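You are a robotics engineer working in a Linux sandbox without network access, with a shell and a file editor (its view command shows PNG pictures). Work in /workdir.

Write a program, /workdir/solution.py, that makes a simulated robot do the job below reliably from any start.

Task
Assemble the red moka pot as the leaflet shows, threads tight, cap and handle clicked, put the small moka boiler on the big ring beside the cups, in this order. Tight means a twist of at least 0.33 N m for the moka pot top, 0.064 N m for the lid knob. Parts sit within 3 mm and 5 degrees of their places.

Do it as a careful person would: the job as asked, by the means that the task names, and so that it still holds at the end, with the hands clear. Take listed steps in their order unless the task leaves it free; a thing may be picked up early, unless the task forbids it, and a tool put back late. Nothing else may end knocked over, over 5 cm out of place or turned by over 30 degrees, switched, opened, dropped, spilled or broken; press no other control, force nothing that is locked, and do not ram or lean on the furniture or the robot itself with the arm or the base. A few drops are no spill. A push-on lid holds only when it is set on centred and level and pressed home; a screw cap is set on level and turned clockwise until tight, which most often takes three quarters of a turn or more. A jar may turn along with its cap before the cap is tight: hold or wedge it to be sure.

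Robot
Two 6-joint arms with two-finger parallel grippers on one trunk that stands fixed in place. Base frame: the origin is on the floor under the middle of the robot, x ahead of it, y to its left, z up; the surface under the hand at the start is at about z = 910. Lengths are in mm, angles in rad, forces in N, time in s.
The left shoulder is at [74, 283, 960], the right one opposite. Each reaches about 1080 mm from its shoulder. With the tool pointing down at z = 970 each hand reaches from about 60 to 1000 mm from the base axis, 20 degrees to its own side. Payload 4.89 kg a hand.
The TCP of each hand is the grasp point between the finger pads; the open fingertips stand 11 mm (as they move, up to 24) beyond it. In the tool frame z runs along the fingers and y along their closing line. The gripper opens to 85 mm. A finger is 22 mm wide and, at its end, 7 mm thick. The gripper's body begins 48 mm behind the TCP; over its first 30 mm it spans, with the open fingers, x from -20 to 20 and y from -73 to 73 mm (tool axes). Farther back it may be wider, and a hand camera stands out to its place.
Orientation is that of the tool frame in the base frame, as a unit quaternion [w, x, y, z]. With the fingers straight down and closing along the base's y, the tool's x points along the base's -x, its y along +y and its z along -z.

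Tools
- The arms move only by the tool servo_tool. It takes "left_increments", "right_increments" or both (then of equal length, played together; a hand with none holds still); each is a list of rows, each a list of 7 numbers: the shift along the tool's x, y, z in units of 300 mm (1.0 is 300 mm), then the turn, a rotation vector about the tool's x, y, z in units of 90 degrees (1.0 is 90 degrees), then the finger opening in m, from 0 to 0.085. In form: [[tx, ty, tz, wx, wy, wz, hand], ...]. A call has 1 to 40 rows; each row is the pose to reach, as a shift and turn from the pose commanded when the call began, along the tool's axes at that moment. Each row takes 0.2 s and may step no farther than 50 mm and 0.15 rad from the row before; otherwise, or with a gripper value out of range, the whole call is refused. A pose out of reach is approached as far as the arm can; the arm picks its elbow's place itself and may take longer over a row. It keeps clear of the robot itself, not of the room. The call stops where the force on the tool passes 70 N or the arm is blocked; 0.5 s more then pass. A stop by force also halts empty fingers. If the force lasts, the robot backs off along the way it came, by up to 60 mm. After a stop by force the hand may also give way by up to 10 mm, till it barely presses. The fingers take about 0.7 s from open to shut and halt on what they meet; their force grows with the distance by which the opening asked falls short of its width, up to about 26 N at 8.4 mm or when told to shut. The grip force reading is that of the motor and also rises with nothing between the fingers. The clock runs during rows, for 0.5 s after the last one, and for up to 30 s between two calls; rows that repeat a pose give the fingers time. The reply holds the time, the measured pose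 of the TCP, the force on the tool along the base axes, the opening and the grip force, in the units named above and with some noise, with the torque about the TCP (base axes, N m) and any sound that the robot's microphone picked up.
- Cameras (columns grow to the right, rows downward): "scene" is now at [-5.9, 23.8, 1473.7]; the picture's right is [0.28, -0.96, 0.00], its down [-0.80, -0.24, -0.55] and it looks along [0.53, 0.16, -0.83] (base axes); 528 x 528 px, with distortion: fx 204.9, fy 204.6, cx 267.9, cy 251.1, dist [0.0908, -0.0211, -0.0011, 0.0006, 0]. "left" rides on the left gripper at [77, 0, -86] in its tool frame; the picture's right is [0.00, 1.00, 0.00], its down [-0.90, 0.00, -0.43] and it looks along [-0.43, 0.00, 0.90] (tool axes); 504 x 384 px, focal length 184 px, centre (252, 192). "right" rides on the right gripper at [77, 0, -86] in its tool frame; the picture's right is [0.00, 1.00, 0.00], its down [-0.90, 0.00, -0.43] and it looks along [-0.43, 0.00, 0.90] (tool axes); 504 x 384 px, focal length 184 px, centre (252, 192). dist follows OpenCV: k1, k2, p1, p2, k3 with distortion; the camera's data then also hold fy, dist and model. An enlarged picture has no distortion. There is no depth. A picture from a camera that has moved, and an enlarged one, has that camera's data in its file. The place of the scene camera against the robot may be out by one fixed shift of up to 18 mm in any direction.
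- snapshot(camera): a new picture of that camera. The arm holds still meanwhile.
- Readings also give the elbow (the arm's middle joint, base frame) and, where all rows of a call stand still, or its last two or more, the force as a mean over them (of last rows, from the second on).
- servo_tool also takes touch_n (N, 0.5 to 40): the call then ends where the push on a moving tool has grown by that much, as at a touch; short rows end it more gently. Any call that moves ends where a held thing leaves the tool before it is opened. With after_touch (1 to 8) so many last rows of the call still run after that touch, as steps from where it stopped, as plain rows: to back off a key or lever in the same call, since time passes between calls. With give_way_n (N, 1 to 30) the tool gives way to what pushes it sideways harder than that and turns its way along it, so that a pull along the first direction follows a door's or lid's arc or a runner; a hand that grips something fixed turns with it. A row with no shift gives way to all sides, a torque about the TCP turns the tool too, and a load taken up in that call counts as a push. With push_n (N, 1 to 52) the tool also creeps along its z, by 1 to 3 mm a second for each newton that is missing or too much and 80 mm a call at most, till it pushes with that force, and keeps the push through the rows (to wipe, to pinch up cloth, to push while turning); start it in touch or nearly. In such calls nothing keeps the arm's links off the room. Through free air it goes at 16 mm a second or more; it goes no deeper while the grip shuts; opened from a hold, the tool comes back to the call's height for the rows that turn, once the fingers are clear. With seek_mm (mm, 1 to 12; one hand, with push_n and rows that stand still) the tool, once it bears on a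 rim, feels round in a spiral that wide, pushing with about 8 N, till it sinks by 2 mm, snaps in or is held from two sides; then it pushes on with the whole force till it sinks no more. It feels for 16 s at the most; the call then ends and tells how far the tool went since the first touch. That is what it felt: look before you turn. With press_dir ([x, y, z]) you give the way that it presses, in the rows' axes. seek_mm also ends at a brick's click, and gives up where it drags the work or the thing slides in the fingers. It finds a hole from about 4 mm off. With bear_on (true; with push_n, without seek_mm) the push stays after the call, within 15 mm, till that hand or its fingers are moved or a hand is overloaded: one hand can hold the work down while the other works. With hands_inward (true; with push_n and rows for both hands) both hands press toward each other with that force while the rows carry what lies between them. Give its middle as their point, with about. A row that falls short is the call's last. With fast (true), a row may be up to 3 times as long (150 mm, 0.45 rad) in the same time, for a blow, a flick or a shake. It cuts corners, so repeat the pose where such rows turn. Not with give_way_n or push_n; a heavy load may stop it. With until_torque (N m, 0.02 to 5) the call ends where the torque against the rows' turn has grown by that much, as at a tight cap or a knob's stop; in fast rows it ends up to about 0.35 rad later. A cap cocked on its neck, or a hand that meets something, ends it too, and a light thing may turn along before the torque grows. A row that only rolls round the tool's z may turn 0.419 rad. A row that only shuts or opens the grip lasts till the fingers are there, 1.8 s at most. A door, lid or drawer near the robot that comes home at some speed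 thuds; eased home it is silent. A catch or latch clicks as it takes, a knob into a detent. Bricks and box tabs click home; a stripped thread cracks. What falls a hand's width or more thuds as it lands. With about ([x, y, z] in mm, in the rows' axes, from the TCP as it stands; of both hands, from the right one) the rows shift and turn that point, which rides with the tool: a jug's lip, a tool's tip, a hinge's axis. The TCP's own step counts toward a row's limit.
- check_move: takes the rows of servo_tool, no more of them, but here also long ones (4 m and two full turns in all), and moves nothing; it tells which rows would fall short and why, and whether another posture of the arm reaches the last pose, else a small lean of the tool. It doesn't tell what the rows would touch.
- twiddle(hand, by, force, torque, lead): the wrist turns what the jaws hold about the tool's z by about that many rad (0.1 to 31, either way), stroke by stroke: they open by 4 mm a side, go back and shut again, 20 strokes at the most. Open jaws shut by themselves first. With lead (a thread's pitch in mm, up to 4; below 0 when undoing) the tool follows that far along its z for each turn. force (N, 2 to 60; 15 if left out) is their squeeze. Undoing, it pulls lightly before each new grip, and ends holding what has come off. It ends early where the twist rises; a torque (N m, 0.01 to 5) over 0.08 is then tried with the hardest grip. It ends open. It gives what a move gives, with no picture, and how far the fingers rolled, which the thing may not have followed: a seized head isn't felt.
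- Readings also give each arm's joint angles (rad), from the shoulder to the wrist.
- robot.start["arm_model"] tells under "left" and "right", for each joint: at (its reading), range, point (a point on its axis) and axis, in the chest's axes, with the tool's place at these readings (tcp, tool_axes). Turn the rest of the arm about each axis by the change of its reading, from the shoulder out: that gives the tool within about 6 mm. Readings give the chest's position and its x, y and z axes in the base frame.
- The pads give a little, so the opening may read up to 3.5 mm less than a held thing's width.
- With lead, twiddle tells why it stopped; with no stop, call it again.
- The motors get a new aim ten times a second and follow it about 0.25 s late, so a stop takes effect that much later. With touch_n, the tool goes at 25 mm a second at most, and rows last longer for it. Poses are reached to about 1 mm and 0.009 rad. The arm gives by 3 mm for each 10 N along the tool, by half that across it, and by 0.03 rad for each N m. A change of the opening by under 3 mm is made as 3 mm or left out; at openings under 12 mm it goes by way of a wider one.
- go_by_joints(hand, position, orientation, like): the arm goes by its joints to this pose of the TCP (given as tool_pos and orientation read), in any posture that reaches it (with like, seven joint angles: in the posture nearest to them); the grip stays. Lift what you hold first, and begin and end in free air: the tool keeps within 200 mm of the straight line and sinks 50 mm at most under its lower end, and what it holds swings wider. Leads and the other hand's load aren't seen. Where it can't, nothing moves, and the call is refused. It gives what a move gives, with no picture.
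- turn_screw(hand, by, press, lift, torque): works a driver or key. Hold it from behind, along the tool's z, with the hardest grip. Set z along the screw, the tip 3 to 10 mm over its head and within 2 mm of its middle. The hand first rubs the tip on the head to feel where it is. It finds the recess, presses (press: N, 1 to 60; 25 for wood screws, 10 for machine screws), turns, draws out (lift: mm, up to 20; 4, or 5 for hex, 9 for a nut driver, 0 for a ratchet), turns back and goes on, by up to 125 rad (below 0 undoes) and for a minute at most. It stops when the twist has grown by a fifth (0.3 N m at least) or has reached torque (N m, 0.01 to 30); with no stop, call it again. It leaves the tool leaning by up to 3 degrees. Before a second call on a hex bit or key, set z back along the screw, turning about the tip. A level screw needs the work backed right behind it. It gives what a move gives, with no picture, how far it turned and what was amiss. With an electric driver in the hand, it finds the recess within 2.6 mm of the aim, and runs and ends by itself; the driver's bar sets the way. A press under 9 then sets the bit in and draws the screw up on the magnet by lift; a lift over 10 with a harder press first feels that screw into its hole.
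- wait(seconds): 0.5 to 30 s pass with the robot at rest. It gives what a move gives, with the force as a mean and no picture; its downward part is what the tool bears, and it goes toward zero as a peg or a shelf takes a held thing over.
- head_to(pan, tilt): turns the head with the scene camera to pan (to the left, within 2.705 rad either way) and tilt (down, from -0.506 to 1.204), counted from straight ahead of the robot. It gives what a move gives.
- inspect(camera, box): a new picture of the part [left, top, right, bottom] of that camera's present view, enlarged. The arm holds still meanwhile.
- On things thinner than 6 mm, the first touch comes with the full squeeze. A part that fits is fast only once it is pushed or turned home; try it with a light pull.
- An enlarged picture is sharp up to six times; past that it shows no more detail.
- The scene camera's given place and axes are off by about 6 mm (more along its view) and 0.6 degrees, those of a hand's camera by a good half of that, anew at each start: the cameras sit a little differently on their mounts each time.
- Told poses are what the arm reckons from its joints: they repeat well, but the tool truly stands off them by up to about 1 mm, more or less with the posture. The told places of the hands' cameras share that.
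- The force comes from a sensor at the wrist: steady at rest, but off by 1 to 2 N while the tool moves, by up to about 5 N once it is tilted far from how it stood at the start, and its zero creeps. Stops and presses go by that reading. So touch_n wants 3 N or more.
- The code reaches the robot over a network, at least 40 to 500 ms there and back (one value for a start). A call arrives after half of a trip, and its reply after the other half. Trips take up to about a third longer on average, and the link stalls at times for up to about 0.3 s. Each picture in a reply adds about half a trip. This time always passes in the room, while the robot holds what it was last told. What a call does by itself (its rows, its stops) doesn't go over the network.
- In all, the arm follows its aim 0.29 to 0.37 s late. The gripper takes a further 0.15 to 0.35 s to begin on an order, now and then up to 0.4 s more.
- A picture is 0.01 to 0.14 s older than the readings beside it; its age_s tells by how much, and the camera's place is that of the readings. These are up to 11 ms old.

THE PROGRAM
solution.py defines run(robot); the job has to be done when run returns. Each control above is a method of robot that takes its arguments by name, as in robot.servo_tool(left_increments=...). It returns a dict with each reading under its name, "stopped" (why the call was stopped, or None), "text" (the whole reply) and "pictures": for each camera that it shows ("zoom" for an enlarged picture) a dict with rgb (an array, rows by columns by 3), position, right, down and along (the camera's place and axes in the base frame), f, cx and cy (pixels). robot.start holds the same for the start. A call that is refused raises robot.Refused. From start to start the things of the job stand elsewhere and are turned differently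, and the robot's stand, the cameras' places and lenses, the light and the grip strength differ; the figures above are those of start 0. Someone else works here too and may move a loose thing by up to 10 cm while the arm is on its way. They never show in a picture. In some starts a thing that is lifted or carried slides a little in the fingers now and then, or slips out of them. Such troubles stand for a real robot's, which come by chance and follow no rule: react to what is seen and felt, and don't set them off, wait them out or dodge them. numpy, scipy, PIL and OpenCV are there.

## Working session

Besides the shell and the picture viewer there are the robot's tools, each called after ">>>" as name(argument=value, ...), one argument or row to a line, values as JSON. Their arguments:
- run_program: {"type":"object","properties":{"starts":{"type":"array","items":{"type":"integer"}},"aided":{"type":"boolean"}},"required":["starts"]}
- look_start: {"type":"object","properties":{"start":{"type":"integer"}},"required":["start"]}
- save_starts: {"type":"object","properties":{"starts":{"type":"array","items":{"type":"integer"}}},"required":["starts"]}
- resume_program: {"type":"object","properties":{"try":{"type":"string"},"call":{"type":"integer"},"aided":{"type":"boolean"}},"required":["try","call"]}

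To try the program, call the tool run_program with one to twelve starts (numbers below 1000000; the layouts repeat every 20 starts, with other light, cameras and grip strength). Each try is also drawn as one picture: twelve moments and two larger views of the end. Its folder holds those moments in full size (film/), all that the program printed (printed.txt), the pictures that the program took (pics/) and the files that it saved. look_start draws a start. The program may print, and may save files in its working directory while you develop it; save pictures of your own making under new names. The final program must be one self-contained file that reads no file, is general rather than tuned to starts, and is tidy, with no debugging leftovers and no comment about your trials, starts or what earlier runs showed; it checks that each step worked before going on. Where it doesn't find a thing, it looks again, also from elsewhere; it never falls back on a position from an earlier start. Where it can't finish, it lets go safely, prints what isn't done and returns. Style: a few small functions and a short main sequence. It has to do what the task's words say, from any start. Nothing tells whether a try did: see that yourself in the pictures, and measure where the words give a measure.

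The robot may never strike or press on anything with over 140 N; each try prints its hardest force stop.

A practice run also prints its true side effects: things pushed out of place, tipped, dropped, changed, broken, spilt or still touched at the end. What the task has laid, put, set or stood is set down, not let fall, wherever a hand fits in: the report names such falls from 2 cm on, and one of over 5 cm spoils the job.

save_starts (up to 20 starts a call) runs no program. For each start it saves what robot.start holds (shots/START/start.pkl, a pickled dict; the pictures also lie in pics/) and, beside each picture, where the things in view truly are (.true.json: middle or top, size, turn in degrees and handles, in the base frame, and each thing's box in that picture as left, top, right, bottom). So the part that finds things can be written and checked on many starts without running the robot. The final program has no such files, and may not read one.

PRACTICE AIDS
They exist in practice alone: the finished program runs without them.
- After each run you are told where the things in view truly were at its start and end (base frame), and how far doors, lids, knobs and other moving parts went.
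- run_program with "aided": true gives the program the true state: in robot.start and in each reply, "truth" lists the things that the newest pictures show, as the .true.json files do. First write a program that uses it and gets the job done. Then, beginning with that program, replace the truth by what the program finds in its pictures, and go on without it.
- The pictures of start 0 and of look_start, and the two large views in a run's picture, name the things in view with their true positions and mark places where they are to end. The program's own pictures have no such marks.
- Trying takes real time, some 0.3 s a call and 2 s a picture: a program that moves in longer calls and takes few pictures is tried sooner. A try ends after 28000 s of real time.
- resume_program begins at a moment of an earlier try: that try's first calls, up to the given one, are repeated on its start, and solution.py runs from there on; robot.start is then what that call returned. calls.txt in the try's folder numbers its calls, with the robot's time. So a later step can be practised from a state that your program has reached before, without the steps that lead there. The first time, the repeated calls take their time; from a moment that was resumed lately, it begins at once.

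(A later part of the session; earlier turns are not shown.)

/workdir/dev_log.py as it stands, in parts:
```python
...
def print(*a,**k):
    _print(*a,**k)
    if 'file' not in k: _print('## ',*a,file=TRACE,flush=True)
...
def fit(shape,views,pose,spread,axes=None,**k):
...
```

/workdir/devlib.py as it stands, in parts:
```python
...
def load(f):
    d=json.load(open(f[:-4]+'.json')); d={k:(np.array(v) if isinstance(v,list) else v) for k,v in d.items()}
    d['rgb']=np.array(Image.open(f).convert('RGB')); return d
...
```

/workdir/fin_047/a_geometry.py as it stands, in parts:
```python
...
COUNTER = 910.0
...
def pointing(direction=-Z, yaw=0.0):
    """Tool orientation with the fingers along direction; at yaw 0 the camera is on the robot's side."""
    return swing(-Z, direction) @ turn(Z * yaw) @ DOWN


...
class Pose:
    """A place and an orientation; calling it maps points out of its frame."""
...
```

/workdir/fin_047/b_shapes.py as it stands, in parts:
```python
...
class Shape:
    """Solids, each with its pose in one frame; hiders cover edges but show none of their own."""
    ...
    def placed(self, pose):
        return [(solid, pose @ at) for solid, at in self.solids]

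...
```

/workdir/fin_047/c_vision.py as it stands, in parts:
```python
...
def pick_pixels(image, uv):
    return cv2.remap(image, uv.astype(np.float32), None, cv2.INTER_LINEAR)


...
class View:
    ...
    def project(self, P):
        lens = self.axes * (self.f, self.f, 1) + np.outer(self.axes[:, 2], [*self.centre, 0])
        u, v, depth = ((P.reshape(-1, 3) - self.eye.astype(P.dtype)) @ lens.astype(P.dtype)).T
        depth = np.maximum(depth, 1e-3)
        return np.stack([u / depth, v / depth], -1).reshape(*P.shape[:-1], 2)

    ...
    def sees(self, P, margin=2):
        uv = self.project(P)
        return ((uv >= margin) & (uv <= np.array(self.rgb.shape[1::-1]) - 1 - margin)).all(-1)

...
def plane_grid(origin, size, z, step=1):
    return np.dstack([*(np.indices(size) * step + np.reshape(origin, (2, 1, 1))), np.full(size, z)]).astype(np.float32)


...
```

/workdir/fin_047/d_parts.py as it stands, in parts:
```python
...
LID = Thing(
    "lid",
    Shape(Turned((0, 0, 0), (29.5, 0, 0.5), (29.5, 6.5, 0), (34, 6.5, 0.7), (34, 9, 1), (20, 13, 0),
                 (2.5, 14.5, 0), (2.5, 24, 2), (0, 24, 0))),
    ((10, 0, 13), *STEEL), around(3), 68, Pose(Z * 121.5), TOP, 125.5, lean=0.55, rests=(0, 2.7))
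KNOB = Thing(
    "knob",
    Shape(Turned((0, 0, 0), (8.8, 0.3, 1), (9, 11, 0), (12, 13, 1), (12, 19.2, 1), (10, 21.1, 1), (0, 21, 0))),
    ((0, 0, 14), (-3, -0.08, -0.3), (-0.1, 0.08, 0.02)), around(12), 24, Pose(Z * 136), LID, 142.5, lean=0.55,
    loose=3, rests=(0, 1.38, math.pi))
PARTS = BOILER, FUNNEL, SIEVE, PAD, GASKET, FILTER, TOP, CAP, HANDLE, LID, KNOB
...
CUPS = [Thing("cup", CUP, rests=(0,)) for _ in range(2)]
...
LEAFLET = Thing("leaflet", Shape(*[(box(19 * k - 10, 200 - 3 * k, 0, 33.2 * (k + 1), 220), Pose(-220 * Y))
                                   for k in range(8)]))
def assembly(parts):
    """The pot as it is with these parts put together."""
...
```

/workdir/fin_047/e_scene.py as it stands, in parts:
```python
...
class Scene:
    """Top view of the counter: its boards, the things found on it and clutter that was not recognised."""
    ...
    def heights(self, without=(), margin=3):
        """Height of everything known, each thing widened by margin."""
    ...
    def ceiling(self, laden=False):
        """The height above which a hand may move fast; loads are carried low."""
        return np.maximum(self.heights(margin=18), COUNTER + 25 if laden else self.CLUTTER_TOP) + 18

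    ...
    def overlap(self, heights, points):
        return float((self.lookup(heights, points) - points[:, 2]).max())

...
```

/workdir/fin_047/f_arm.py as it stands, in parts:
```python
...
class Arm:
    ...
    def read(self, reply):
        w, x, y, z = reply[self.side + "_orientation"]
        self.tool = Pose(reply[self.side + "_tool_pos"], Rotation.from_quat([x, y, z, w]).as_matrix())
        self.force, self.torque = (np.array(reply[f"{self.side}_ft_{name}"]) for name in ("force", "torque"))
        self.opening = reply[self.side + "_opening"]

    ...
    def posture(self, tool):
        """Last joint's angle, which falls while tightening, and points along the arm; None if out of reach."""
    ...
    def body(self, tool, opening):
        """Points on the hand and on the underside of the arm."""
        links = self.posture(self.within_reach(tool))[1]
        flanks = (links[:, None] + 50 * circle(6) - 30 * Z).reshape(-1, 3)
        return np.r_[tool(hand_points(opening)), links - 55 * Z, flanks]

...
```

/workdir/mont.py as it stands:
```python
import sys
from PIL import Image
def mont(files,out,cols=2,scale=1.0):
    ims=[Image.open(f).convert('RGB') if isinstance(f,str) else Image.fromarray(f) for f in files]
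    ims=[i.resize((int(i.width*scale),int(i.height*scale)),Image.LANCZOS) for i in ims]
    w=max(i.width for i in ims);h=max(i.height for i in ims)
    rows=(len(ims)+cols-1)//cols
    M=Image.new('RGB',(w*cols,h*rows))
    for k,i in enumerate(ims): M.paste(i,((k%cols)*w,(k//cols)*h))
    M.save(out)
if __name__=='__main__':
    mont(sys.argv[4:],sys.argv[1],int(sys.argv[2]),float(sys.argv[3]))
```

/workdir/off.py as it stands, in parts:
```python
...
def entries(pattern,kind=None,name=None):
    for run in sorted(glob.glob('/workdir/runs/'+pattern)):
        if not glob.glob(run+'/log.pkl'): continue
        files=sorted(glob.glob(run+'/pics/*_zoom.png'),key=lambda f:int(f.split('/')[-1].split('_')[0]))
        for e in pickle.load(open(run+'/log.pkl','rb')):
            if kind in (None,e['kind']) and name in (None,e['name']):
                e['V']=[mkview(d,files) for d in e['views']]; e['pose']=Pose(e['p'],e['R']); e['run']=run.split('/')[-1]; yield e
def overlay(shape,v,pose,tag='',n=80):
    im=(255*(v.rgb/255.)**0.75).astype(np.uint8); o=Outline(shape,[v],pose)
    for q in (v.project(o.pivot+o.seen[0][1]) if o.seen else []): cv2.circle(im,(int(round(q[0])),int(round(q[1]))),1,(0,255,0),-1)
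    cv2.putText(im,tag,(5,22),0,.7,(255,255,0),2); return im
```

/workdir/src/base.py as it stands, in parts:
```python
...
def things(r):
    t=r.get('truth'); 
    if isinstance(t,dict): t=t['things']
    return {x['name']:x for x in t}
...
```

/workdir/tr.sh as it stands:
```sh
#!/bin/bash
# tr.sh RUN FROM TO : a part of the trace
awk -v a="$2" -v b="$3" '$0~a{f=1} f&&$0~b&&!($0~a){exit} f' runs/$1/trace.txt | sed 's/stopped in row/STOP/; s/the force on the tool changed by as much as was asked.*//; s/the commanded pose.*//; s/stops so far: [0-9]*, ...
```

View /workdir/pics/a.png

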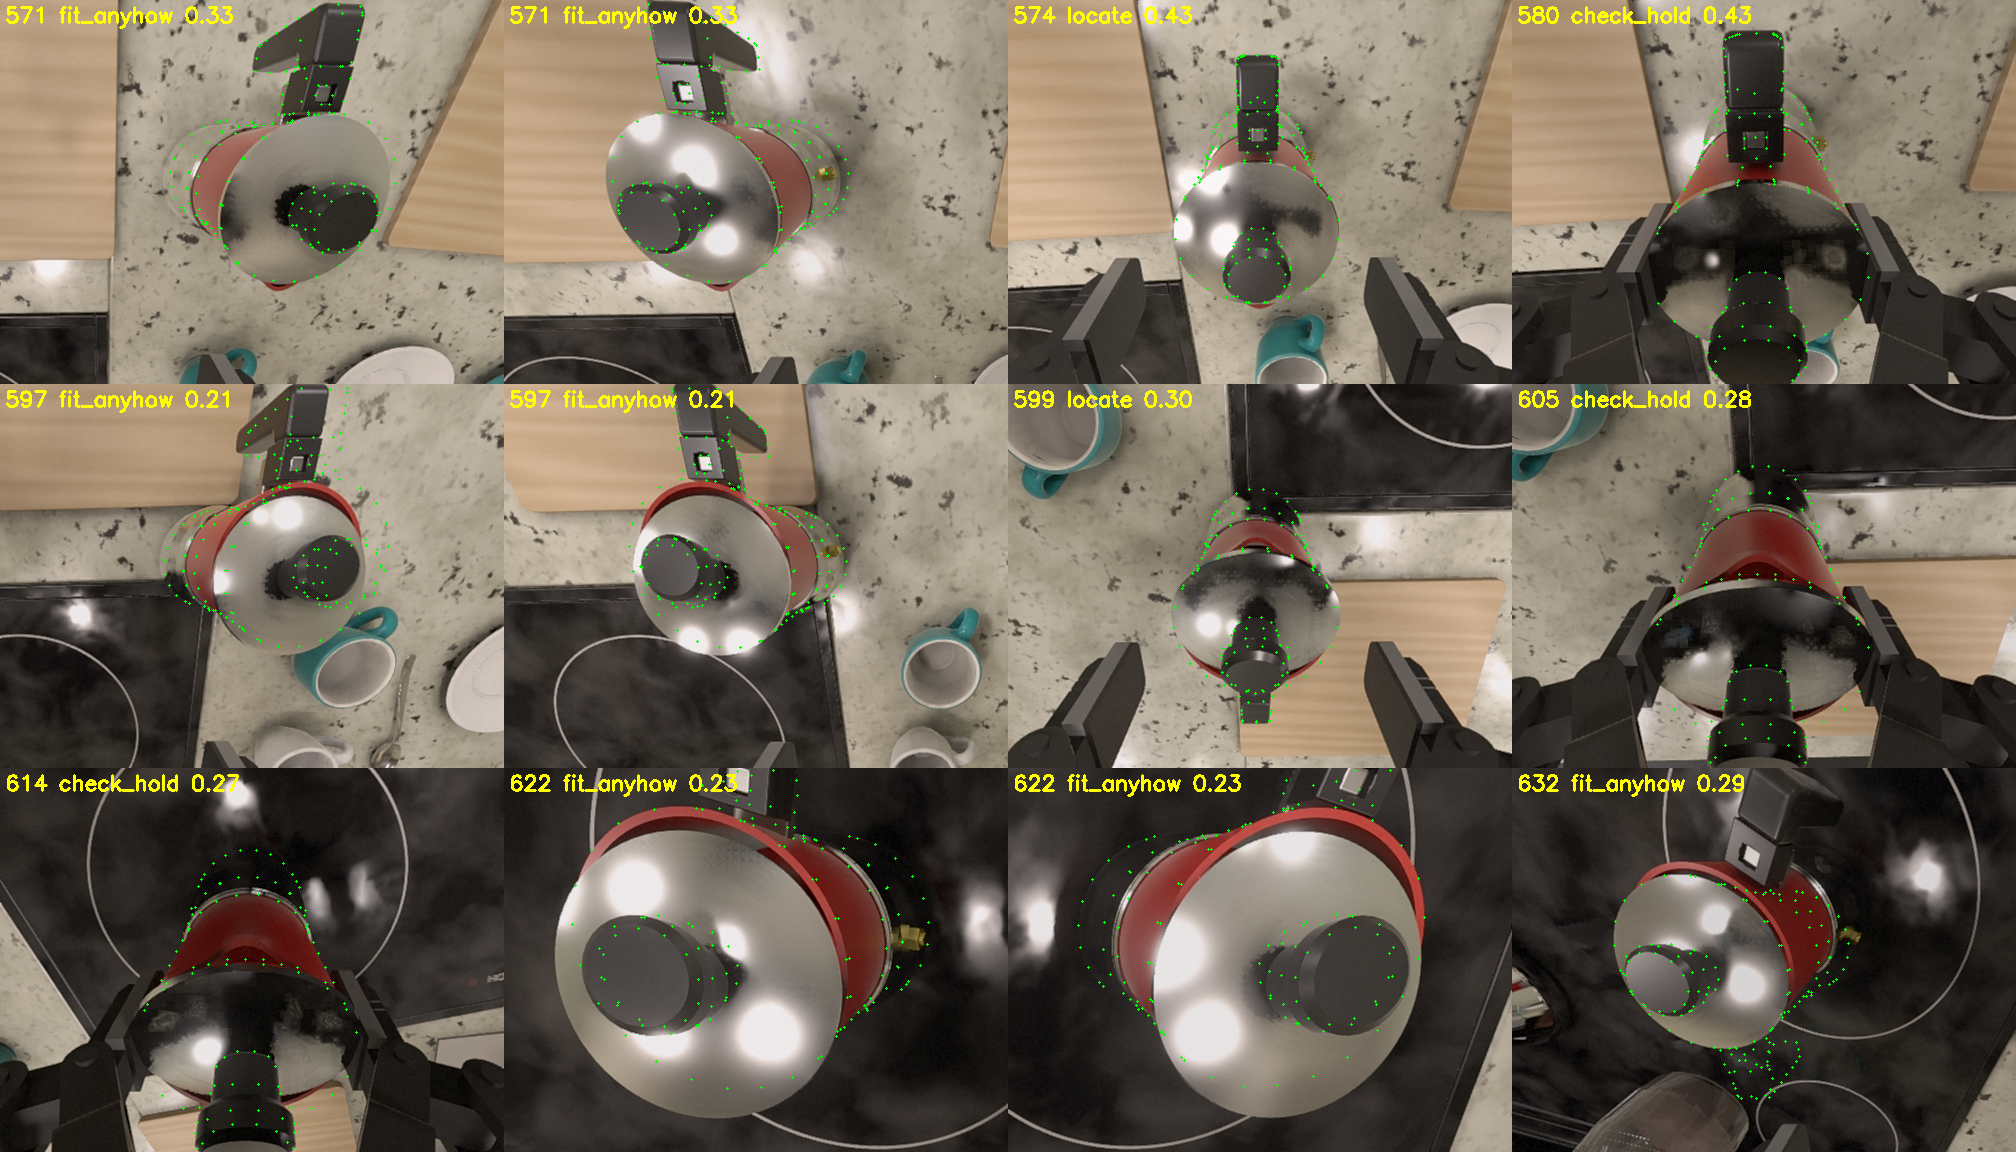

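```bash
cd /workdir && python3 - <<'E'
exec(open('/workdir/off.py').read())
ims=[]
for e in entries('047_start118',name='pot'):
    if e.get('built')==11 and e['kind'] in('fit_anyhow','locate','check_hold','see_on_counter'):
        for v in e['V']:
            if not any(v.rgb.sum()==s for s,_ in ims): ims.append((v.rgb.sum(),overlay(assembly(PARTS).shape,v,e['pose'],f"{e['call']} {e['kind']} {e['score']:.2f}")))
print(len(ims))
mont([i for _,i in ims[:8]],'pics/b.png',4)
E
W=200 ./tr.sh 047_start118 "> install knob" "> look_for" | grep -v -e genexpr -e inspect | tail -62; W=200 ./tr.sh 047_start118 "not to be seen" "ZZZ" | grep -v -e genexpr -e inspect | grep "#"
```

```text
11
  # release knob foot [ 629.5  106.1 1045.9] tilt 0.1
511 780.5 l 2  [629.3, 106.3, 1080.7] F [-0.2, -0.7, 4.3] T [0.15, 0.02, 0.0] g 24.0 35.6 J6 -2.803 
512 781.6 l 2  [629.3, 106.3, 1080.8] F [0.2, -0.7, 0.2] T [0.11, 0.0, -0.03] g 24.0 35.7 J6 -2.801 
513 783.0 l 1  [629.3, 106.3, 1080.7] F [-0.2, -0.7, -0.1] T [0.1, -0.03, -0.02] g 34.5 0.1 J6 -2.801 
514 784.3 l 3  [629.6, 106.3, 1104.7] F [0.0, -1.0, -0.4] T [0.14, -0.01, -0.03] g 34.5 0.1 J6 -2.801 
  # > regrip left knob real 1171 cpu 88
515 785.5 l 2  [629.7, 106.4, 1108.1] F [0.1, -0.9, 0.0] T [0.12, 0.01, -0.02] g 34.5 0.1 J6 -2.801 
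516 787.0 l 4  [629.4, 106.2, 1113.3] F [0.2, -0.7, 0.0] T [0.09, 0.03, -0.02] g 34.5 0.1 J6 -2.801 
517 790.7 l 15  [629.9, 106.2, 1113.3] F [0.1, -0.6, -0.3] T [0.08, -0.01, -0.01] g 34.5 0.0 J6 2.962 
518 791.9 l 2  [629.9, 106.2, 1106.9] F [0.1, -0.6, 0.2] T [0.08, 0.01, 0.0] g 34.5 0.0 J6 2.96 
519 793.4 l 4 touch_n=4 [629.9, 106.1, 1089.1] F [0.2, -0.8, 0.4] T [0.1, 0.02, 0.0] g 34.5 0.0 J6 2.96 
520 795.0 l 4 touch_n=4 [630.0, 106.1, 1080.9] F [0.2, -0.8, 0.2] T [0.12, 0.02, -0.02] g 34.5 0.1 J6 2.96 
521 796.5 l 1  [630.1, 106.1, 1080.9] F [0.1, -1.2, 0.5] T [0.14, 0.01, -0.01] g 23.7 35.8 J6 2.96 
522 798.2 l 5 push_n=10 [630.1, 106.0, 1080.7] F [-0.9, -0.3, 10.3] T [0.13, 0.06, 0.0] g 23.7 35.3 J6 2.257 
523 800.0 l 5 push_n=10 [630.1, 106.0, 1080.6] F [-0.5, -1.0, 8.2] T [0.2, 0.06, 0.02] g 23.7 35.9 J6 1.56 
524 801.7 l 5 push_n=10 [630.0, 106.0, 1080.5] F [-0.5, -1.2, 8.4] T [0.19, 0.05, 0.01] g 23.7 36.2 J6 0.862 
525 803.7 l 5 push_n=10 [630.2, 106.1, 1080.4] F [-0.3, -1.0, 10.4] T [0.21, -0.08, 0.01] g 23.7 36.4 J6 0.161 
526 805.4 l 5 push_n=10 [630.1, 106.1, 1080.2] F [0.5, -0.5, 10.2] T [0.13, -0.04, 0.02] g 23.7 35.5 J6 -0.539 
527 807.1 l 5 push_n=10 [630.1, 106.1, 1080.1] F [-0.2, -0.6, 10.2] T [0.14, 0.08, 0.01] g 23.7 35.7 J6 -1.237 
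528 808.9 l 5 push_n=10 [630.1, 106.1, 1080.0] F [-0.5, -0.3, 10.2] T [0.11, 0.02, 0.0] g 23.7 35.2 J6 -1.941 
529 810.7 l 5 push_n=10 [630.0, 106.3, 1080.0] F [0.7, -2.0, 8.2] T [0.06, 0.06, 0.01] g 23.7 35.3 J6 -2.646 
  # release knob foot [ 629.7  105.9 1045.1] tilt 0.2
530 811.9 l 2  [630.1, 106.2, 1080.0] F [0.3, -1.2, 4.7] T [0.08, 0.02, 0.0] g 23.7 35.9 J6 -2.646 
531 813.0 l 2  [630.0, 106.1, 1080.0] F [0.1, -0.7, 0.2] T [0.06, -0.02, 0.0] g 23.7 35.6 J6 -2.646 
532 814.4 l 1  [630.0, 106.1, 1080.0] F [0.0, -0.8, -0.1] T [0.12, -0.01, 0.0] g 34.5 0.0 J6 -2.646 
533 815.7 l 3  [629.2, 106.6, 1104.0] F [0.0, -0.9, -0.5] T [0.13, -0.01, -0.01] g 34.5 0.1 J6 -2.646 
  # > regrip left knob real 1222 cpu 88
534 816.9 l 2  [629.4, 106.6, 1106.8] F [0.1, -0.6, -0.7] T [0.08, 0.01, -0.01] g 34.5 0.0 J6 -2.646 
535 818.4 l 4  [629.5, 105.6, 1112.5] F [0.0, -1.1, 0.1] T [0.15, -0.01, -0.01] g 34.5 0.0 J6 -2.644 
536 822.0 l 14  [629.5, 105.6, 1112.5] F [0.1, -0.9, -0.1] T [0.13, 0.01, 0.0] g 34.5 0.1 J6 2.852 
537 823.1 l 2  [629.6, 105.5, 1106.0] F [-0.2, -1.1, 0.2] T [0.14, -0.02, 0.0] g 34.5 0.1 J6 2.85 
538 824.6 l 4 touch_n=4 [629.3, 105.7, 1088.4] F [0.0, -1.0, 0.1] T [0.14, 0.0, -0.02] g 34.5 0.1 J6 2.85 
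539 826.4 l 5 touch_n=4 [629.3, 106.0, 1080.1] F [0.0, -1.0, -0.1] T [0.14, 0.0, 0.0] g 34.5 0.1 J6 2.85 
540 828.1 l 1  [629.4, 106.1, 1080.2] F [0.6, -0.6, 0.3] T [0.15, -0.02, 0.01] g 23.7 35.8 J6 2.85 
541 829.9 l 5 push_n=10 [629.6, 106.2, 1080.0] F [0.0, -0.3, 10.3] T [0.18, 0.12, 0.01] g 23.7 36.0 J6 2.154 
542 831.6 l 5 push_n=10 [630.0, 106.2, 1079.9] F [0.4, -0.3, 9.9] T [0.17, 0.19, 0.01] g 23.7 35.8 J6 1.454 
543 833.3 l 5 push_n=10 [630.2, 105.9, 1079.9] F [0.1, -1.2, 10.2] T [0.18, 0.12, 0.13] g 23.7 35.6 J6 0.759 
544 835.1 l 5 push_n=10 [630.3, 105.3, 1079.8] F [-0.2, -1.4, 8.2] T [0.12, 0.0, 0.12] g 23.7 35.3 J6 0.054 
  # release knob foot [ 630.   105.6 1044.7] tilt 0.2
545 836.3 l 2  [630.3, 105.4, 1079.8] F [0.7, -1.7, 4.1] T [0.13, 0.02, 0.01] g 23.7 35.6 J6 0.051 
546 837.4 l 1  [629.9, 106.1, 1078.1] F [-0.2, -1.1, -0.4] T [0.15, -0.02, -0.02] g 34.5 0.0 J6 0.049 
547 838.8 l 3  [629.7, 106.3, 1103.7] F [0.2, -1.1, -0.5] T [0.15, 0.02, -0.01] g 34.5 0.1 J6 0.049 
  # > see_on_pot knob real 1254 cpu 89
548 839.9 l 2  [629.9, 106.1, 1107.2] F [0.1, -0.8, -0.7] T [0.1, 0.01, -0.02] g 34.5 0.0 J6 0.049 
549 841.8 l 5  [686.5, 183.0, 1148.4] F [-0.4, -1.2, 0.0] T [0.16, -0.08, 0.0] g 34.5 0.1 J6 0.161 
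551 843.9 l 6  [685.6, 27.5, 1148.2] F [-0.1, -0.8, 0.1] T [0.11, -0.02, -0.02] g 34.5 0.0 J6 0.379 
  # fit_on_pot knob 0.48 at [ 630.2  105.6 1044.7] d [ 0.2  0.1 -1.9] rot [-0.3 -0.4 -0. ] tilt 0.5 yaw 179 true [630.0, 106.0] foot 1045.5 tilt 0 yaw -29.0
  # > carry real 1259 cpu 89
553 848.9 l 19  [420.3, 559.6, 1300.7] F [-0.1, -1.2, -0.3] T [0.17, -0.03, -0.01] g 34.5 0.1 J6 -0.724 
554 853.3 r 18  [830.5, -284.2, 1029.8] F [0.8, 0.5, 0.1] T [-0.08, 0.12, -0.01] g 25.5 0.1 J6 0.0 
556 855.5 r 7  [830.5, -102.7, 1028.0] F [-0.1, 0.6, -0.4] T [-0.09, -0.02, -0.02] g 25.5 0.0 J6 0.227 
  # measure_ring ring 0.51 at [ 845.5 -194.2  911.6] d [0.3 0.3 0.1] rot [0. 0. 0.] tilt 0.0 yaw 0 
  # > take pot  right  real 1269 cpu 89
558 857.7 r 6  [738.9, 27.4, 1072.4] F [0.4, 1.1, -0.5] T [-0.17, 0.04, -0.02] g 79.2 0.1 J6 0.424 
560 860.2 r 8  [617.6, 105.0, 1096.9] F [0.6, 0.7, -0.5] T [-0.1, 0.09, 0.0] g 79.2 0.1 J6 0.586 
  # fit_anyhow pot 0.32 at [630.5 106.7 909.3] d [0.5 1.1 0.2] rot [ 0.2 -0.   0. ] tilt 0.6 yaw 179 true [632.0, 104.0] foot 910.0 tilt 0 yaw 21.0
  # fit_anyhow pot 0.27 at [630.6 106.7 909.3] d [ 0.1  0.  -0. ] rot [ 0.  -0.  -0.3] tilt 0.6 yaw 95 true [632.0, 104.0] foot 910.0 tilt 0 yaw 21.0
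  # fit_anyhow pot 0.32 at [630.6 106.6 909.3] d [0.5 1.1 0.2] rot [ 0.2 -0.   0. ] tilt 0.6 yaw 179 true [632.0, 104.0] foot 910.0 tilt 0 yaw 21.0
  # fit_anyhow pot 0.27 at [630.6 106.7 909.3] d [ 0.1  0.1 -0. ] rot [ 0.  -0.  -0.3] tilt 0.6 yaw 95 true [632.0, 104.0] foot 910.0 tilt 0 yaw 21.0
##  Trouble: the pot is not where it was seen
562 878.2 r 4  [616.5, 105.1, 1142.0] F [1.0, 0.8, -1.0] T [-0.11, 0.14, -0.02] g 79.2 0.1 J6 0.586 
  # > carry real 1300 cpu 106
##  Trouble: the pot is not to be seen
  # > carry real 1381 cpu 116
  # > look_for pot real 1381 cpu 116
  # > see_on_counter pot   real 1392 cpu 116
  # candidates pot [(array([630., 106., 909.]), 0)] true [632.0, 104.0] foot 910.0 tilt 0 yaw 21.0 took 41
  # see_on_counter pot 0.51 at [630.5 106.4 909.1] d [0.5 0.1 0.2] rot [ 0.1 -0.2 -0. ] tilt 0.4 yaw 177 true [632.0, 104.0] foot 910.0 tilt 0 yaw 21.0
  # see_on_counter pot 0.51 at [630.4 106.2 909.1] d [-0.  -0.2 -0. ] rot [-0.1  0.  -0.1] tilt 0.3 yaw 177 true [632.0, 104.0] foot 910.0 tilt 0 yaw 21.0
  # measure_ring ring 0.52 at [ 845.4 -194.6  911.5] d [-0.  -0.3 -0.1] rot [0. 0. 0.] tilt 0.0 yaw 0 
  # > take pot  right  real 1496 cpu 168
  # fit_anyhow pot 0.37 at [630.5 106.3 908.9] d [ 0.   0.1 -0.2] rot [ 0.1 -0.1 -0. ] tilt 0.5 yaw 177 true [632.0, 104.0] foot 910.0 tilt 0 yaw 21.0
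  # fit_anyhow pot 0.37 at [630.5 106.4 908.9] d [ 0.   0.1 -0. ] rot [ 0.  -0.   0.1] tilt 0.5 yaw 177 true [632.0, 104.0] foot 910.0 tilt 0 yaw 21.0
  # fit_anyhow pot 0.37 at [630.5 106.3 908.9] d [ 0.   0.1 -0.2] rot [ 0.1 -0.1 -0. ] tilt 0.5 yaw 177 true [632.0, 104.0] foot 910.0 tilt 0 yaw 21.0
  # fit_anyhow pot 0.37 at [630.5 106.4 908.9] d [ 0.1  0.1 -0. ] rot [ 0.  -0.   0.1] tilt 0.5 yaw 177 true [632.0, 104.0] foot 910.0 tilt 0 yaw 21.0
  # locate pot 0.37 at [629.9 106.7 909.2] d [-0.6  0.3  0.4] rot [0.1 0.2 0. ] tilt 0.5 yaw 177 true [632.0, 104.0] foot 910.0 tilt 0 yaw 21.0
  # locate pot 0.37 at [629.9 106.7 909.2] d [-0. -0. -0.] rot [-0.   0.  -0.1] tilt 0.5 yaw 177 true [632.0, 104.0] foot 910.0 tilt 0 yaw 21.0
  # check_hold pot 0.38 at [629.8 106.4 916.3] d [-0.2  0.6 -0.2] rot [-0.1  0.2  0. ] tilt 0.5 yaw 177 true [632.0, 104.0] foot 917.0 tilt 0 yaw 21.0
  # check_hold pot 0.38 at [629.8 106.4 916.3] d [-0.2  0.6 -0.2] rot [-0.1  0.2 -0. ] tilt 0.5 yaw 177 true [632.0, 104.0] foot 917.0 tilt 0 yaw 21.0
  # > set_down right  real 1555 cpu 193
  # check_hold pot 0.36 at [ 847.5 -195.8  925.3] d [ 1.8  0.2 -0.1] rot [-0.2  0.7 -0. ] tilt 0.9 yaw 165 true [847.0, -198.0] foot 926.0 tilt 0 yaw 10.0
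  # check_hold pot 0.35 at [ 847.5 -195.8  925.3] d [ 1.8  0.2 -0.1] rot [-0.2  0.7  0. ] tilt 0.9 yaw 165 true [847.0, -198.0] foot 926.0 tilt 0 yaw 10.0
  # release pot foot [ 844.7 -194.4  911.7] tilt 0.3
  # fit_anyhow pot 0.43 at [ 845.3 -194.5  911.5] d [ 0.6 -0.1 -0.1] rot [-0.3 -0.4 -0. ] tilt 0.3 yaw 165 true [846.0, -197.0] foot 912.0 tilt 0 yaw 9.0
  # fit_anyhow pot 0.43 at [ 845.4 -194.5  911.5] d [ 0.  -0.1 -0. ] rot [-0.  -0.  -0.1] tilt 0.3 yaw 165 true [846.0, -197.0] foot 912.0 tilt 0 yaw 9.0
  # fit_anyhow pot 0.43 at [ 845.3 -194.5  911.6] d [ 0.6 -0.1 -0.1] rot [-0.3 -0.4 -0. ] tilt 0.3 yaw 165 true [846.0, -197.0] foot 912.0 tilt 0 yaw 9.0
  # fit_anyhow pot 0.43 at [ 845.4 -194.5  911.5] d [ 0.  -0.1 -0. ] rot [-0.  -0.  -0.1] tilt 0.3 yaw 165 true [846.0, -197.0] foot 912.0 tilt 0 yaw 9.0
##  The moka pot is assembled and stands on the ring.
##  real 1642 cpu 210
```

View /workdir/pics/b.png

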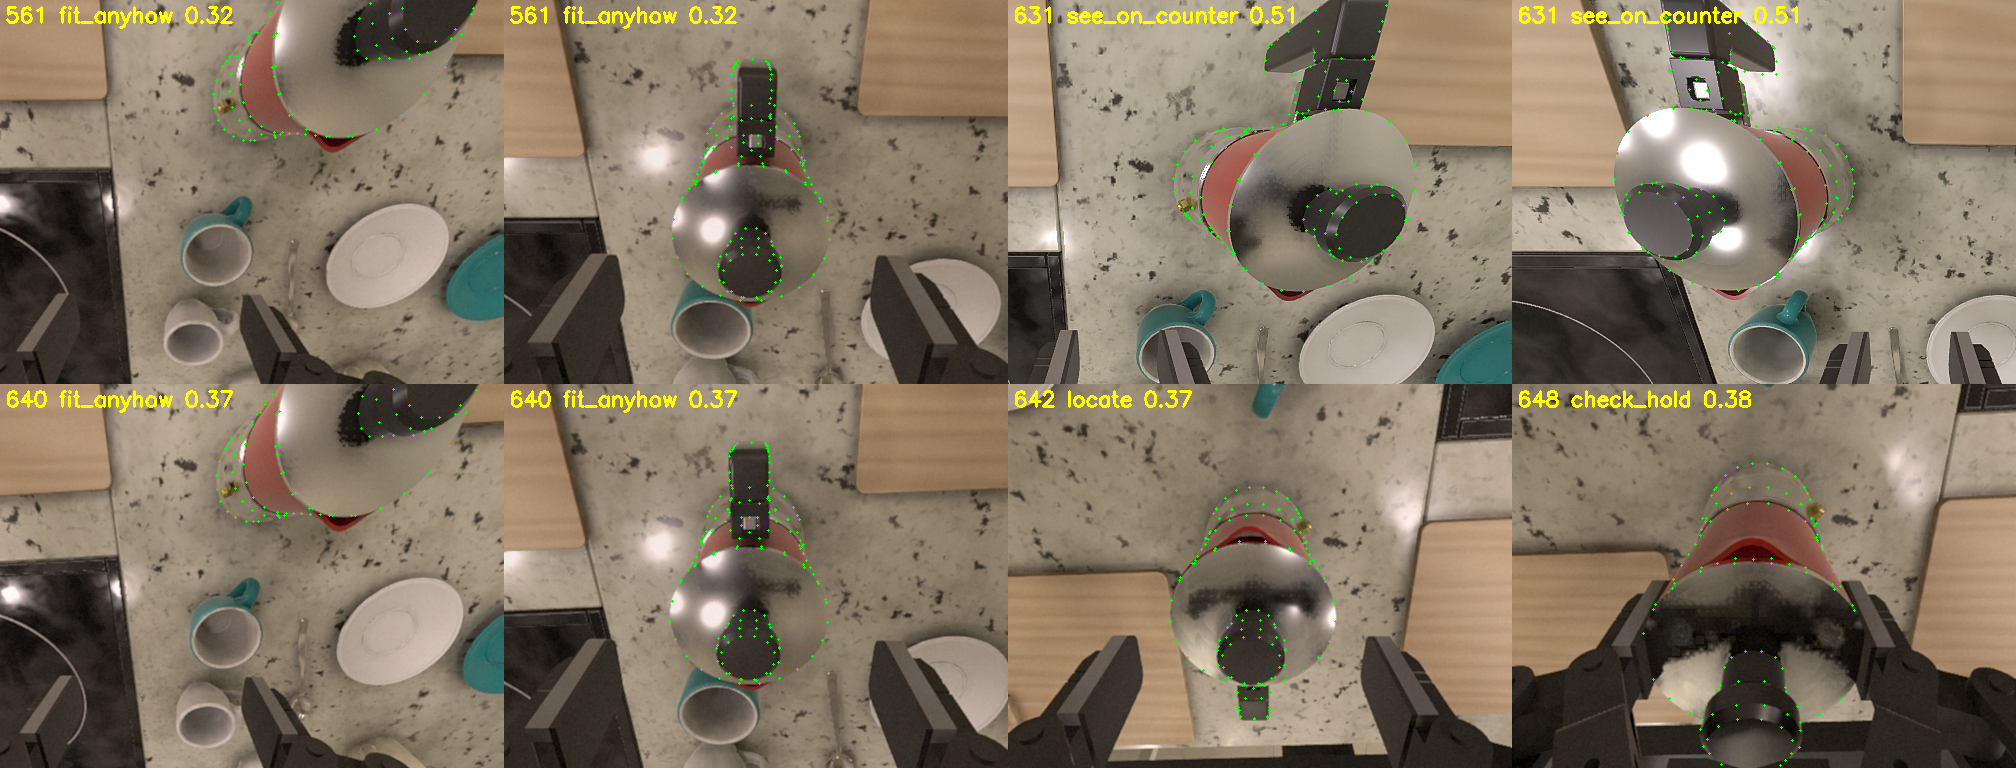

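```bash
cd /workdir && export OMP_NUM_THREADS=1 OPENBLAS_NUM_THREADS=1 && cat t_plan.py | head -40; python3 - <<'E'
exec(open('/workdir/off.py').read())
S=pickle.load(open('runs/047_start124/state_handle.pkl','rb'))
sc=Scene(); sc.floor=S['floor'].astype(np.float32); sc.clutter=S['clutter'].astype(np.float32)/255
ALL=[*PARTS,*CUPS,LEAFLET]
for k,v in S['things'].items(): sc.things[assembly(PARTS[:S['n']]) if k=='pot' else ALL[k]]=Pose(*v)
L=sc.things[LEAFLET]; print('leaflet',L.p,math.degrees(math.atan2(L.R[1,0],L.R[0,0])))
print([p for p in L(LEAFLET.shape.solids[-1][1](LEAFLET.shape.solids[-1][0].corners)).round()])
class R: start=pickle.load(open('shots/4/start.pkl','rb'))
a=Arm(R,'right',sc)
tool=Pose((631.1,-38,1053.9),pointing((Y-Z),math.pi/2))
print(a.posture(tool)[0]); print(a.posture(tool)[1].round())
print(sc.overlap(sc.heights(),a.body(tool,14)), sc.overlap(sc.heights((),12),a.body(tool,14)),sc.overlap(sc.ceiling(),a.body(tool,14)))
for e in entries('047_start124',kind='survey'): print(e['T']['moka pot leaflet'])
E
```

```text
from off import *
class R: 
    start={f'{s}_{k}':v for s in ('left','right') for k,v in dict(orientation=[0,0,1,0],tool_pos=[500,0,1200],ft_force=[0,0,0],ft_torque=[0,0,0],opening=85).items()}
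L=[e for e in pickle.load(open('runs/042_start49/log.pkl','rb')) if e['name']=='top' and e['kind']=='fit_anyhow' and abs(e['p'][0]-610.2)<1 and abs(e['p'][1]-110.7)<1][-1]
j=Job(R()); j.things[TOP]=Pose(L['p'],L['R']); j.things[BOILER]=Pose([607,158,910])
print(L['R'].round(2))
for arm in j.arms:
    G=list(j.grasps(TOP,arm,j.seat(TOP))); print(len(G))
    c,t,h=arm.choose(G,79,[TOP]); print(c,t and t.p, t and t.R.round(2))
leaflet [ 374.78 -368.36  910.  ] -8.594366926962348
[array([ 431., -822.,  910.]), array([ 496., -387.,  910.]), array([ 486., -830.,  910.]), array([ 552., -395.,  910.]), array([ 486., -830., 1176.]), array([ 552., -395., 1176.]), array([ 431., -822., 1176.]), array([ 496., -387., 1176.]), array([ 431., -822.,  910.]), array([ 496., -387.,  910.]), array([ 486., -830.,  910.]), array([ 552., -395.,  910.]), array([ 486., -830., 1176.]), array([ 552., -395., 1176.]), array([ 431., -822., 1176.]), array([ 496., -387., 1176.])]
1.3854723324632419
[[ 192. -402. 1364.]
 [ 252. -395. 1338.]
 [ 312. -387. 1313.]
 [ 371. -379. 1288.]
 [ 431. -371. 1263.]
 [ 491. -363. 1237.]
 [ 550. -355. 1212.]
 [ 533. -222. 1212.]
 [ 631. -209. 1225.]]
-6.390363090136589 -6.390363090136589 11.609636909863411
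{'name': 'moka pot leaflet', 'centre': [445.0, -589.0, 1043.0], 'size': [420.0, 193.0, 265.0], 'yaw': -98.0, 'tilt': 0, 'foot_top_z': [910.0, 1175.0]}
```

```bash
cd /workdir && export OMP_NUM_THREADS=1 OPENBLAS_NUM_THREADS=1 && cat > t_body.py <<'E'
exec(open('/workdir/off.py').read())
import time
full=assembly(PARTS)
cover=[s for p in (LID,KNOB) for s in p.shape.placed(p.seat)]
body=Shape(*(s for p in PARTS[:9] for s in p.shape.placed(p.seat)),hiders=cover)
for pat in sys.argv[1:]:
  last=None
  for e in entries(pat,name='pot'):
    if e.get('built')==11 and e['kind'] in('fit_anyhow','see_on_counter','check_hold') and last!=(e['run'],e['call']):
        last=(e['run'],e['call']); p0=Pose(e['p0'],e['R0'])
        if p0.tilt>0.1: continue
        t=time.time()
        q,s=fit(body,e['V'],p0,(3,3,3,.15,.15,.02))
        print(e['run'],e['call'],e['kind'],f"full {e['score']:.2f} body {s:.2f}",'d foot',(q.p-e['pose'].p).round(1),'d top',(q(Z*120)-e['pose'](Z*120)).round(1),f'tilt {math.degrees(e["pose"].tilt):.1f} {math.degrees(q.tilt):.1f}',f'{time.time()-t:.1f}s',flush=True)
E
python3 t_body.py '047_start12[459]' '047_start11[2-8]' | cut -c1-170
```

```text
047_start124 700 fit_anyhow full 0.38 body 0.46 d foot [ 1.4 -3.7  0.6] d top [-0.3 -0.9  0.6] tilt 1.5 0.1 0.6s
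047_start124 709 check_hold full 0.41 body 0.47 d foot [-0.5  0.1 -0. ] d top [ 0.5 -0.2 -0. ] tilt 0.3 0.6 0.3s
047_start124 723 check_hold full 0.42 body 0.44 d foot [-2.  -0.1  0.8] d top [-0.1  0.   0.8] tilt 0.2 0.7 0.3s
047_start124 732 fit_anyhow full 0.50 body 0.40 d foot [ 0.2 -0.2  0.3] d top [-0.5  0.4  0.3] tilt 0.2 0.3 0.6s
047_start125 571 fit_anyhow full 0.33 body 0.44 d foot [ 2.3 -6.5  0.8] d top [-0.2 -0.7  1. ] tilt 3.2 0.2 0.7s
047_start125 580 check_hold full 0.43 body 0.44 d foot [-1.6 -0.2 -0.7] d top [-0.6  0.  -0.7] tilt 0.6 0.7 0.4s
047_start125 597 fit_anyhow full 0.21 body 0.31 d foot [-2.1 -2.3 -1.3] d top [-0.   0.2 -1.2] tilt 3.1 2.6 0.7s
047_start125 605 check_hold full 0.28 body 0.21 d foot [-25.5   8.4   2.9] d top [ 9.1 -4.6 -0.5] tilt 3.7 14.3 0.3s
047_start125 614 check_hold full 0.27 body 0.44 d foot [-1.4  0.5 -3.7] d top [-0.7  0.2 -3.7] tilt 1.0 0.6 0.3s
047_start125 622 fit_anyhow full 0.23 body 0.35 d foot [ 0.3 -0.4  3. ] d top [-1.3  1.1  3. ] tilt 0.3 0.7 0.5s
047_start125 695 see_on_counter full 0.22 body 0.33 d foot [ 0.9  0.3 -0.4] d top [-0.3  0.  -0.4] tilt 0.4 0.2 0.5s
047_start125 762 see_on_counter full 0.21 body 0.33 d foot [ 0.6  0.4 -0.3] d top [-0.2  0.1 -0.3] tilt 0.4 0.2 0.6s
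047_start125 786 see_on_counter full 0.23 body 0.36 d foot [ 0.2 -0.6 -0.2] d top [-0.2  0.1 -0.2] tilt 0.2 0.4 0.6s
047_start129 592 fit_anyhow full 0.26 body 0.34 d foot [-0.5  1.5 -3.3] d top [-0.2  0.9 -3.3] tilt 0.8 0.6 0.6s
047_start129 601 check_hold full 0.30 body 0.37 d foot [ 0.2  0.2 -1.4] d top [ 0.3  0.  -1.4] tilt 0.5 0.5 0.3s
047_start129 614 check_hold full 0.37 body 0.35 d foot [-0.2 -0.1 -0.7] d top [ 0.2  0.1 -0.7] tilt 0.6 0.5 0.3s
047_start129 623 fit_anyhow full 0.32 body 0.31 d foot [0.2 0.1 0.1] d top [-0.4 -0.4  0.1] tilt 0.1 0.3 0.6s
047_start112 570 fit_anyhow full 0.31 body 0.40 d foot [ 1.7 -5.6  1.1] d top [-0.  -0.5  1.2] tilt 2.7 0.4 0.5s
047_start112 579 check_hold full 0.32 body 0.43 d foot [-2.4 -2.8 -3. ] d top [ 0.5 -0.4 -3.1] tilt 0.1 1.8 0.3s
047_start112 594 check_hold full 0.36 body 0.39 d foot [-0.5  0.5  2.2] d top [-0.4 -0.   2.2] tilt 0.5 0.7 0.3s
047_start112 602 fit_anyhow full 0.37 body 0.32 d foot [0.1 0.2 0. ] d top [-0.3  0.1  0. ] tilt 0.2 0.3 0.5s
047_start113 599 fit_anyhow full 0.27 body 0.37 d foot [1.4 1.1 1.2] d top [ 0.3 -0.5  1.2] tilt 0.2 1.1 0.5s
047_start113 608 check_hold full 0.38 body 0.41 d foot [1.8 1.9 0.9] d top [-0.1 -0.2  0.9] tilt 0.2 1.4 0.3s
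047_start113 627 check_hold full 0.33 body 0.29 d foot [-1.7 -0.7  2.2] d top [-0.2  0.3  2.1] tilt 0.6 1.3 0.3s
047_start113 635 fit_anyhow full 0.29 body 0.29 d foot [-3.7 -0.2  1.5] d top [-0.7  0.   1.4] tilt 0.4 1.8 0.5s
047_start114 573 fit_anyhow full 0.40 body 0.43 d foot [ 0.7 -0.3 -0.2] d top [-0.8  0.1 -0.1] tilt 0.4 0.3 0.7s
047_start114 582 check_hold full 0.52 body 0.57 d foot [1.7 1.6 1. ] d top [-1.   0.1  1. ] tilt 0.2 1.3 0.3s
047_start114 597 check_hold full 0.46 body 0.45 d foot [ 0.4 -0.7 -0.7] d top [-0.5  0.5 -0.7] tilt 0.4 0.8 0.3s
047_start114 605 fit_anyhow full 0.44 body 0.42 d foot [ 0.4 -0.7  0.2] d top [0.2 0.5 0.2] tilt 0.4 0.3 0.7s
047_start115 583 fit_anyhow full 0.38 body 0.47 d foot [0.5 0.2 0.5] d top [-0.6  0.   0.5] tilt 0.2 0.3 0.7s
047_start115 591 check_hold full 0.37 body 0.44 d foot [ 0.3 -0.5 -0.6] d top [-0.4 -0.2 -0.6] tilt 0.5 0.6 0.4s
047_start115 603 check_hold full 0.44 body 0.48 d foot [-0.7  0.   0.6] d top [0.2 0.  0.6] tilt 0.5 0.9 0.3s
047_start115 612 fit_anyhow full 0.53 body 0.38 d foot [ 0.4 -0.5  0.3] d top [-0.6 -0.5  0.3] tilt 0.2 0.5 0.7s
047_start116 582 fit_anyhow full 0.38 body 0.49 d foot [-0.1  0.2  0.3] d top [0.4 0.6 0.3] tilt 0.5 0.2 0.6s
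047_start116 590 check_hold full 0.46 body 0.46 d foot [2.9 1.  1.3] d top [-0.4 -0.3  1.2] tilt 0.4 2.1 0.3s
047_start116 603 check_hold full 0.49 body 0.41 d foot [-0.4  0.   0.7] d top [ 0.2 -0.2  0.7] tilt 0.5 0.2 0.3s
047_start116 611 fit_anyhow full 0.54 body 0.40 d foot [ 0.3 -0.   0.1] d top [ 0.1 -0.4  0.1] tilt 0.3 0.5 0.5s
047_start117 592 fit_anyhow full 0.43 body 0.42 d foot [ 0.8 -1.1  0.4] d top [-0.3 -0.6  0.4] tilt 0.3 0.4 0.7s
047_start117 601 check_hold full 0.45 body 0.45 d foot [ 0.2 -0.1 -1. ] d top [ 0.5  0.3 -1. ] tilt 0.2 0.1 0.3s
047_start117 615 check_hold full 0.44 body 0.45 d foot [-0.6 -0.  -1.4] d top [ 0.6  0.1 -1.4] tilt 0.3 0.4 0.4s
047_start117 624 fit_anyhow full 0.45 body 0.41 d foot [0.6 0.5 0. ] d top [-0.3  0.1  0. ] tilt 0.1 0.5 0.6s
047_start118 561 fit_anyhow full 0.32 body 0.37 d foot [ 0.  -0.1 -3.1] d top [ 1.4  1.3 -3.1] tilt 0.6 0.3 0.5s
047_start118 631 see_on_counter full 0.51 body 0.51 d foot [ 0.1 -0.2  0.3] d top [0.2 0.5 0.4] tilt 0.4 0.2 0.6s
047_start118 640 fit_anyhow full 0.37 body 0.40 d foot [ 0.   0.  -1.2] d top [ 0.1  1.2 -1.2] tilt 0.5 0.3 0.6s
047_start118 648 check_hold full 0.38 body 0.40 d foot [-0.4 -0.  -2.8] d top [-0.9 -0.1 -2.8] tilt 0.5 0.7 0.3s
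047_start118 661 check_hold full 0.36 body 0.40 d foot [ 1.  -0.1  1.9] d top [ 0.3 -0.1  1.8] tilt 0.9 1.2 0.3s
047_start118 669 fit_anyhow full 0.43 body 0.34 d foot [0.3 0.3 0.1] d top [ 0.  -0.4  0.1] tilt 0.3 0.6 0.6s
```

```bash
cd /workdir && export OMP_NUM_THREADS=1 OPENBLAS_NUM_THREADS=1 && cat > t_tall.py <<'E'
exec(open('/workdir/off.py').read())
ALL=[*PARTS,*CUPS,LEAFLET]
def load(run,tag='funnel'):
    S=pickle.load(open(f'runs/{run}/state_{tag}.pkl','rb'))
    sc=Scene(); sc.floor=S['floor'].astype(np.float32); sc.clutter=S['clutter'].astype(np.float32)/255
    for k,v in S['things'].items(): sc.things[assembly(PARTS[:S['n']]) if k=='pot' else ALL[k]]=Pose(*v)
    return sc,Pose(*S['ring']),S
if __name__=='__main__':
  ims=[]
  for run in sys.argv[1:]:
    sc,ring,S=load(run)
    e=next(entries(run,kind='survey'))
    grid=plane_grid(sc.ORIGIN,sc.SIZE,COUNTER,3)
    acc=np.zeros((*sc.SIZE,3)); n=np.zeros(sc.SIZE)
    for v in e['V']:
        m=v.sees(grid); acc+=pick_pixels(v.rgb,v.project(grid))*m[...,None]; n+=m
    im=(acc/np.maximum(n,1)[...,None]).astype(np.uint8)
    pts=[p.p for t,p in sc.things.items() if t is not LEAFLET]+[ring.p]
    d=np.min([np.linalg.norm(grid[...,:2]-p[:2],axis=-1) for p in pts],0)
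    c=np.dstack([sc.clutter*255*(d>170),sc.clutter*255*(d<=170),sc.clutter*0+(sc.heights()>925)*255]).astype(np.uint8)
    ims+=[im[::-1,::-1].copy(),c[::-1,::-1].copy()]
  mont(ims,'pics/b.png',4,0.9)
E
python3 t_tall.py 047_start125 047_start118 047_start124 047_start112 047_start113 047_start114
```

```text
(no output)
```

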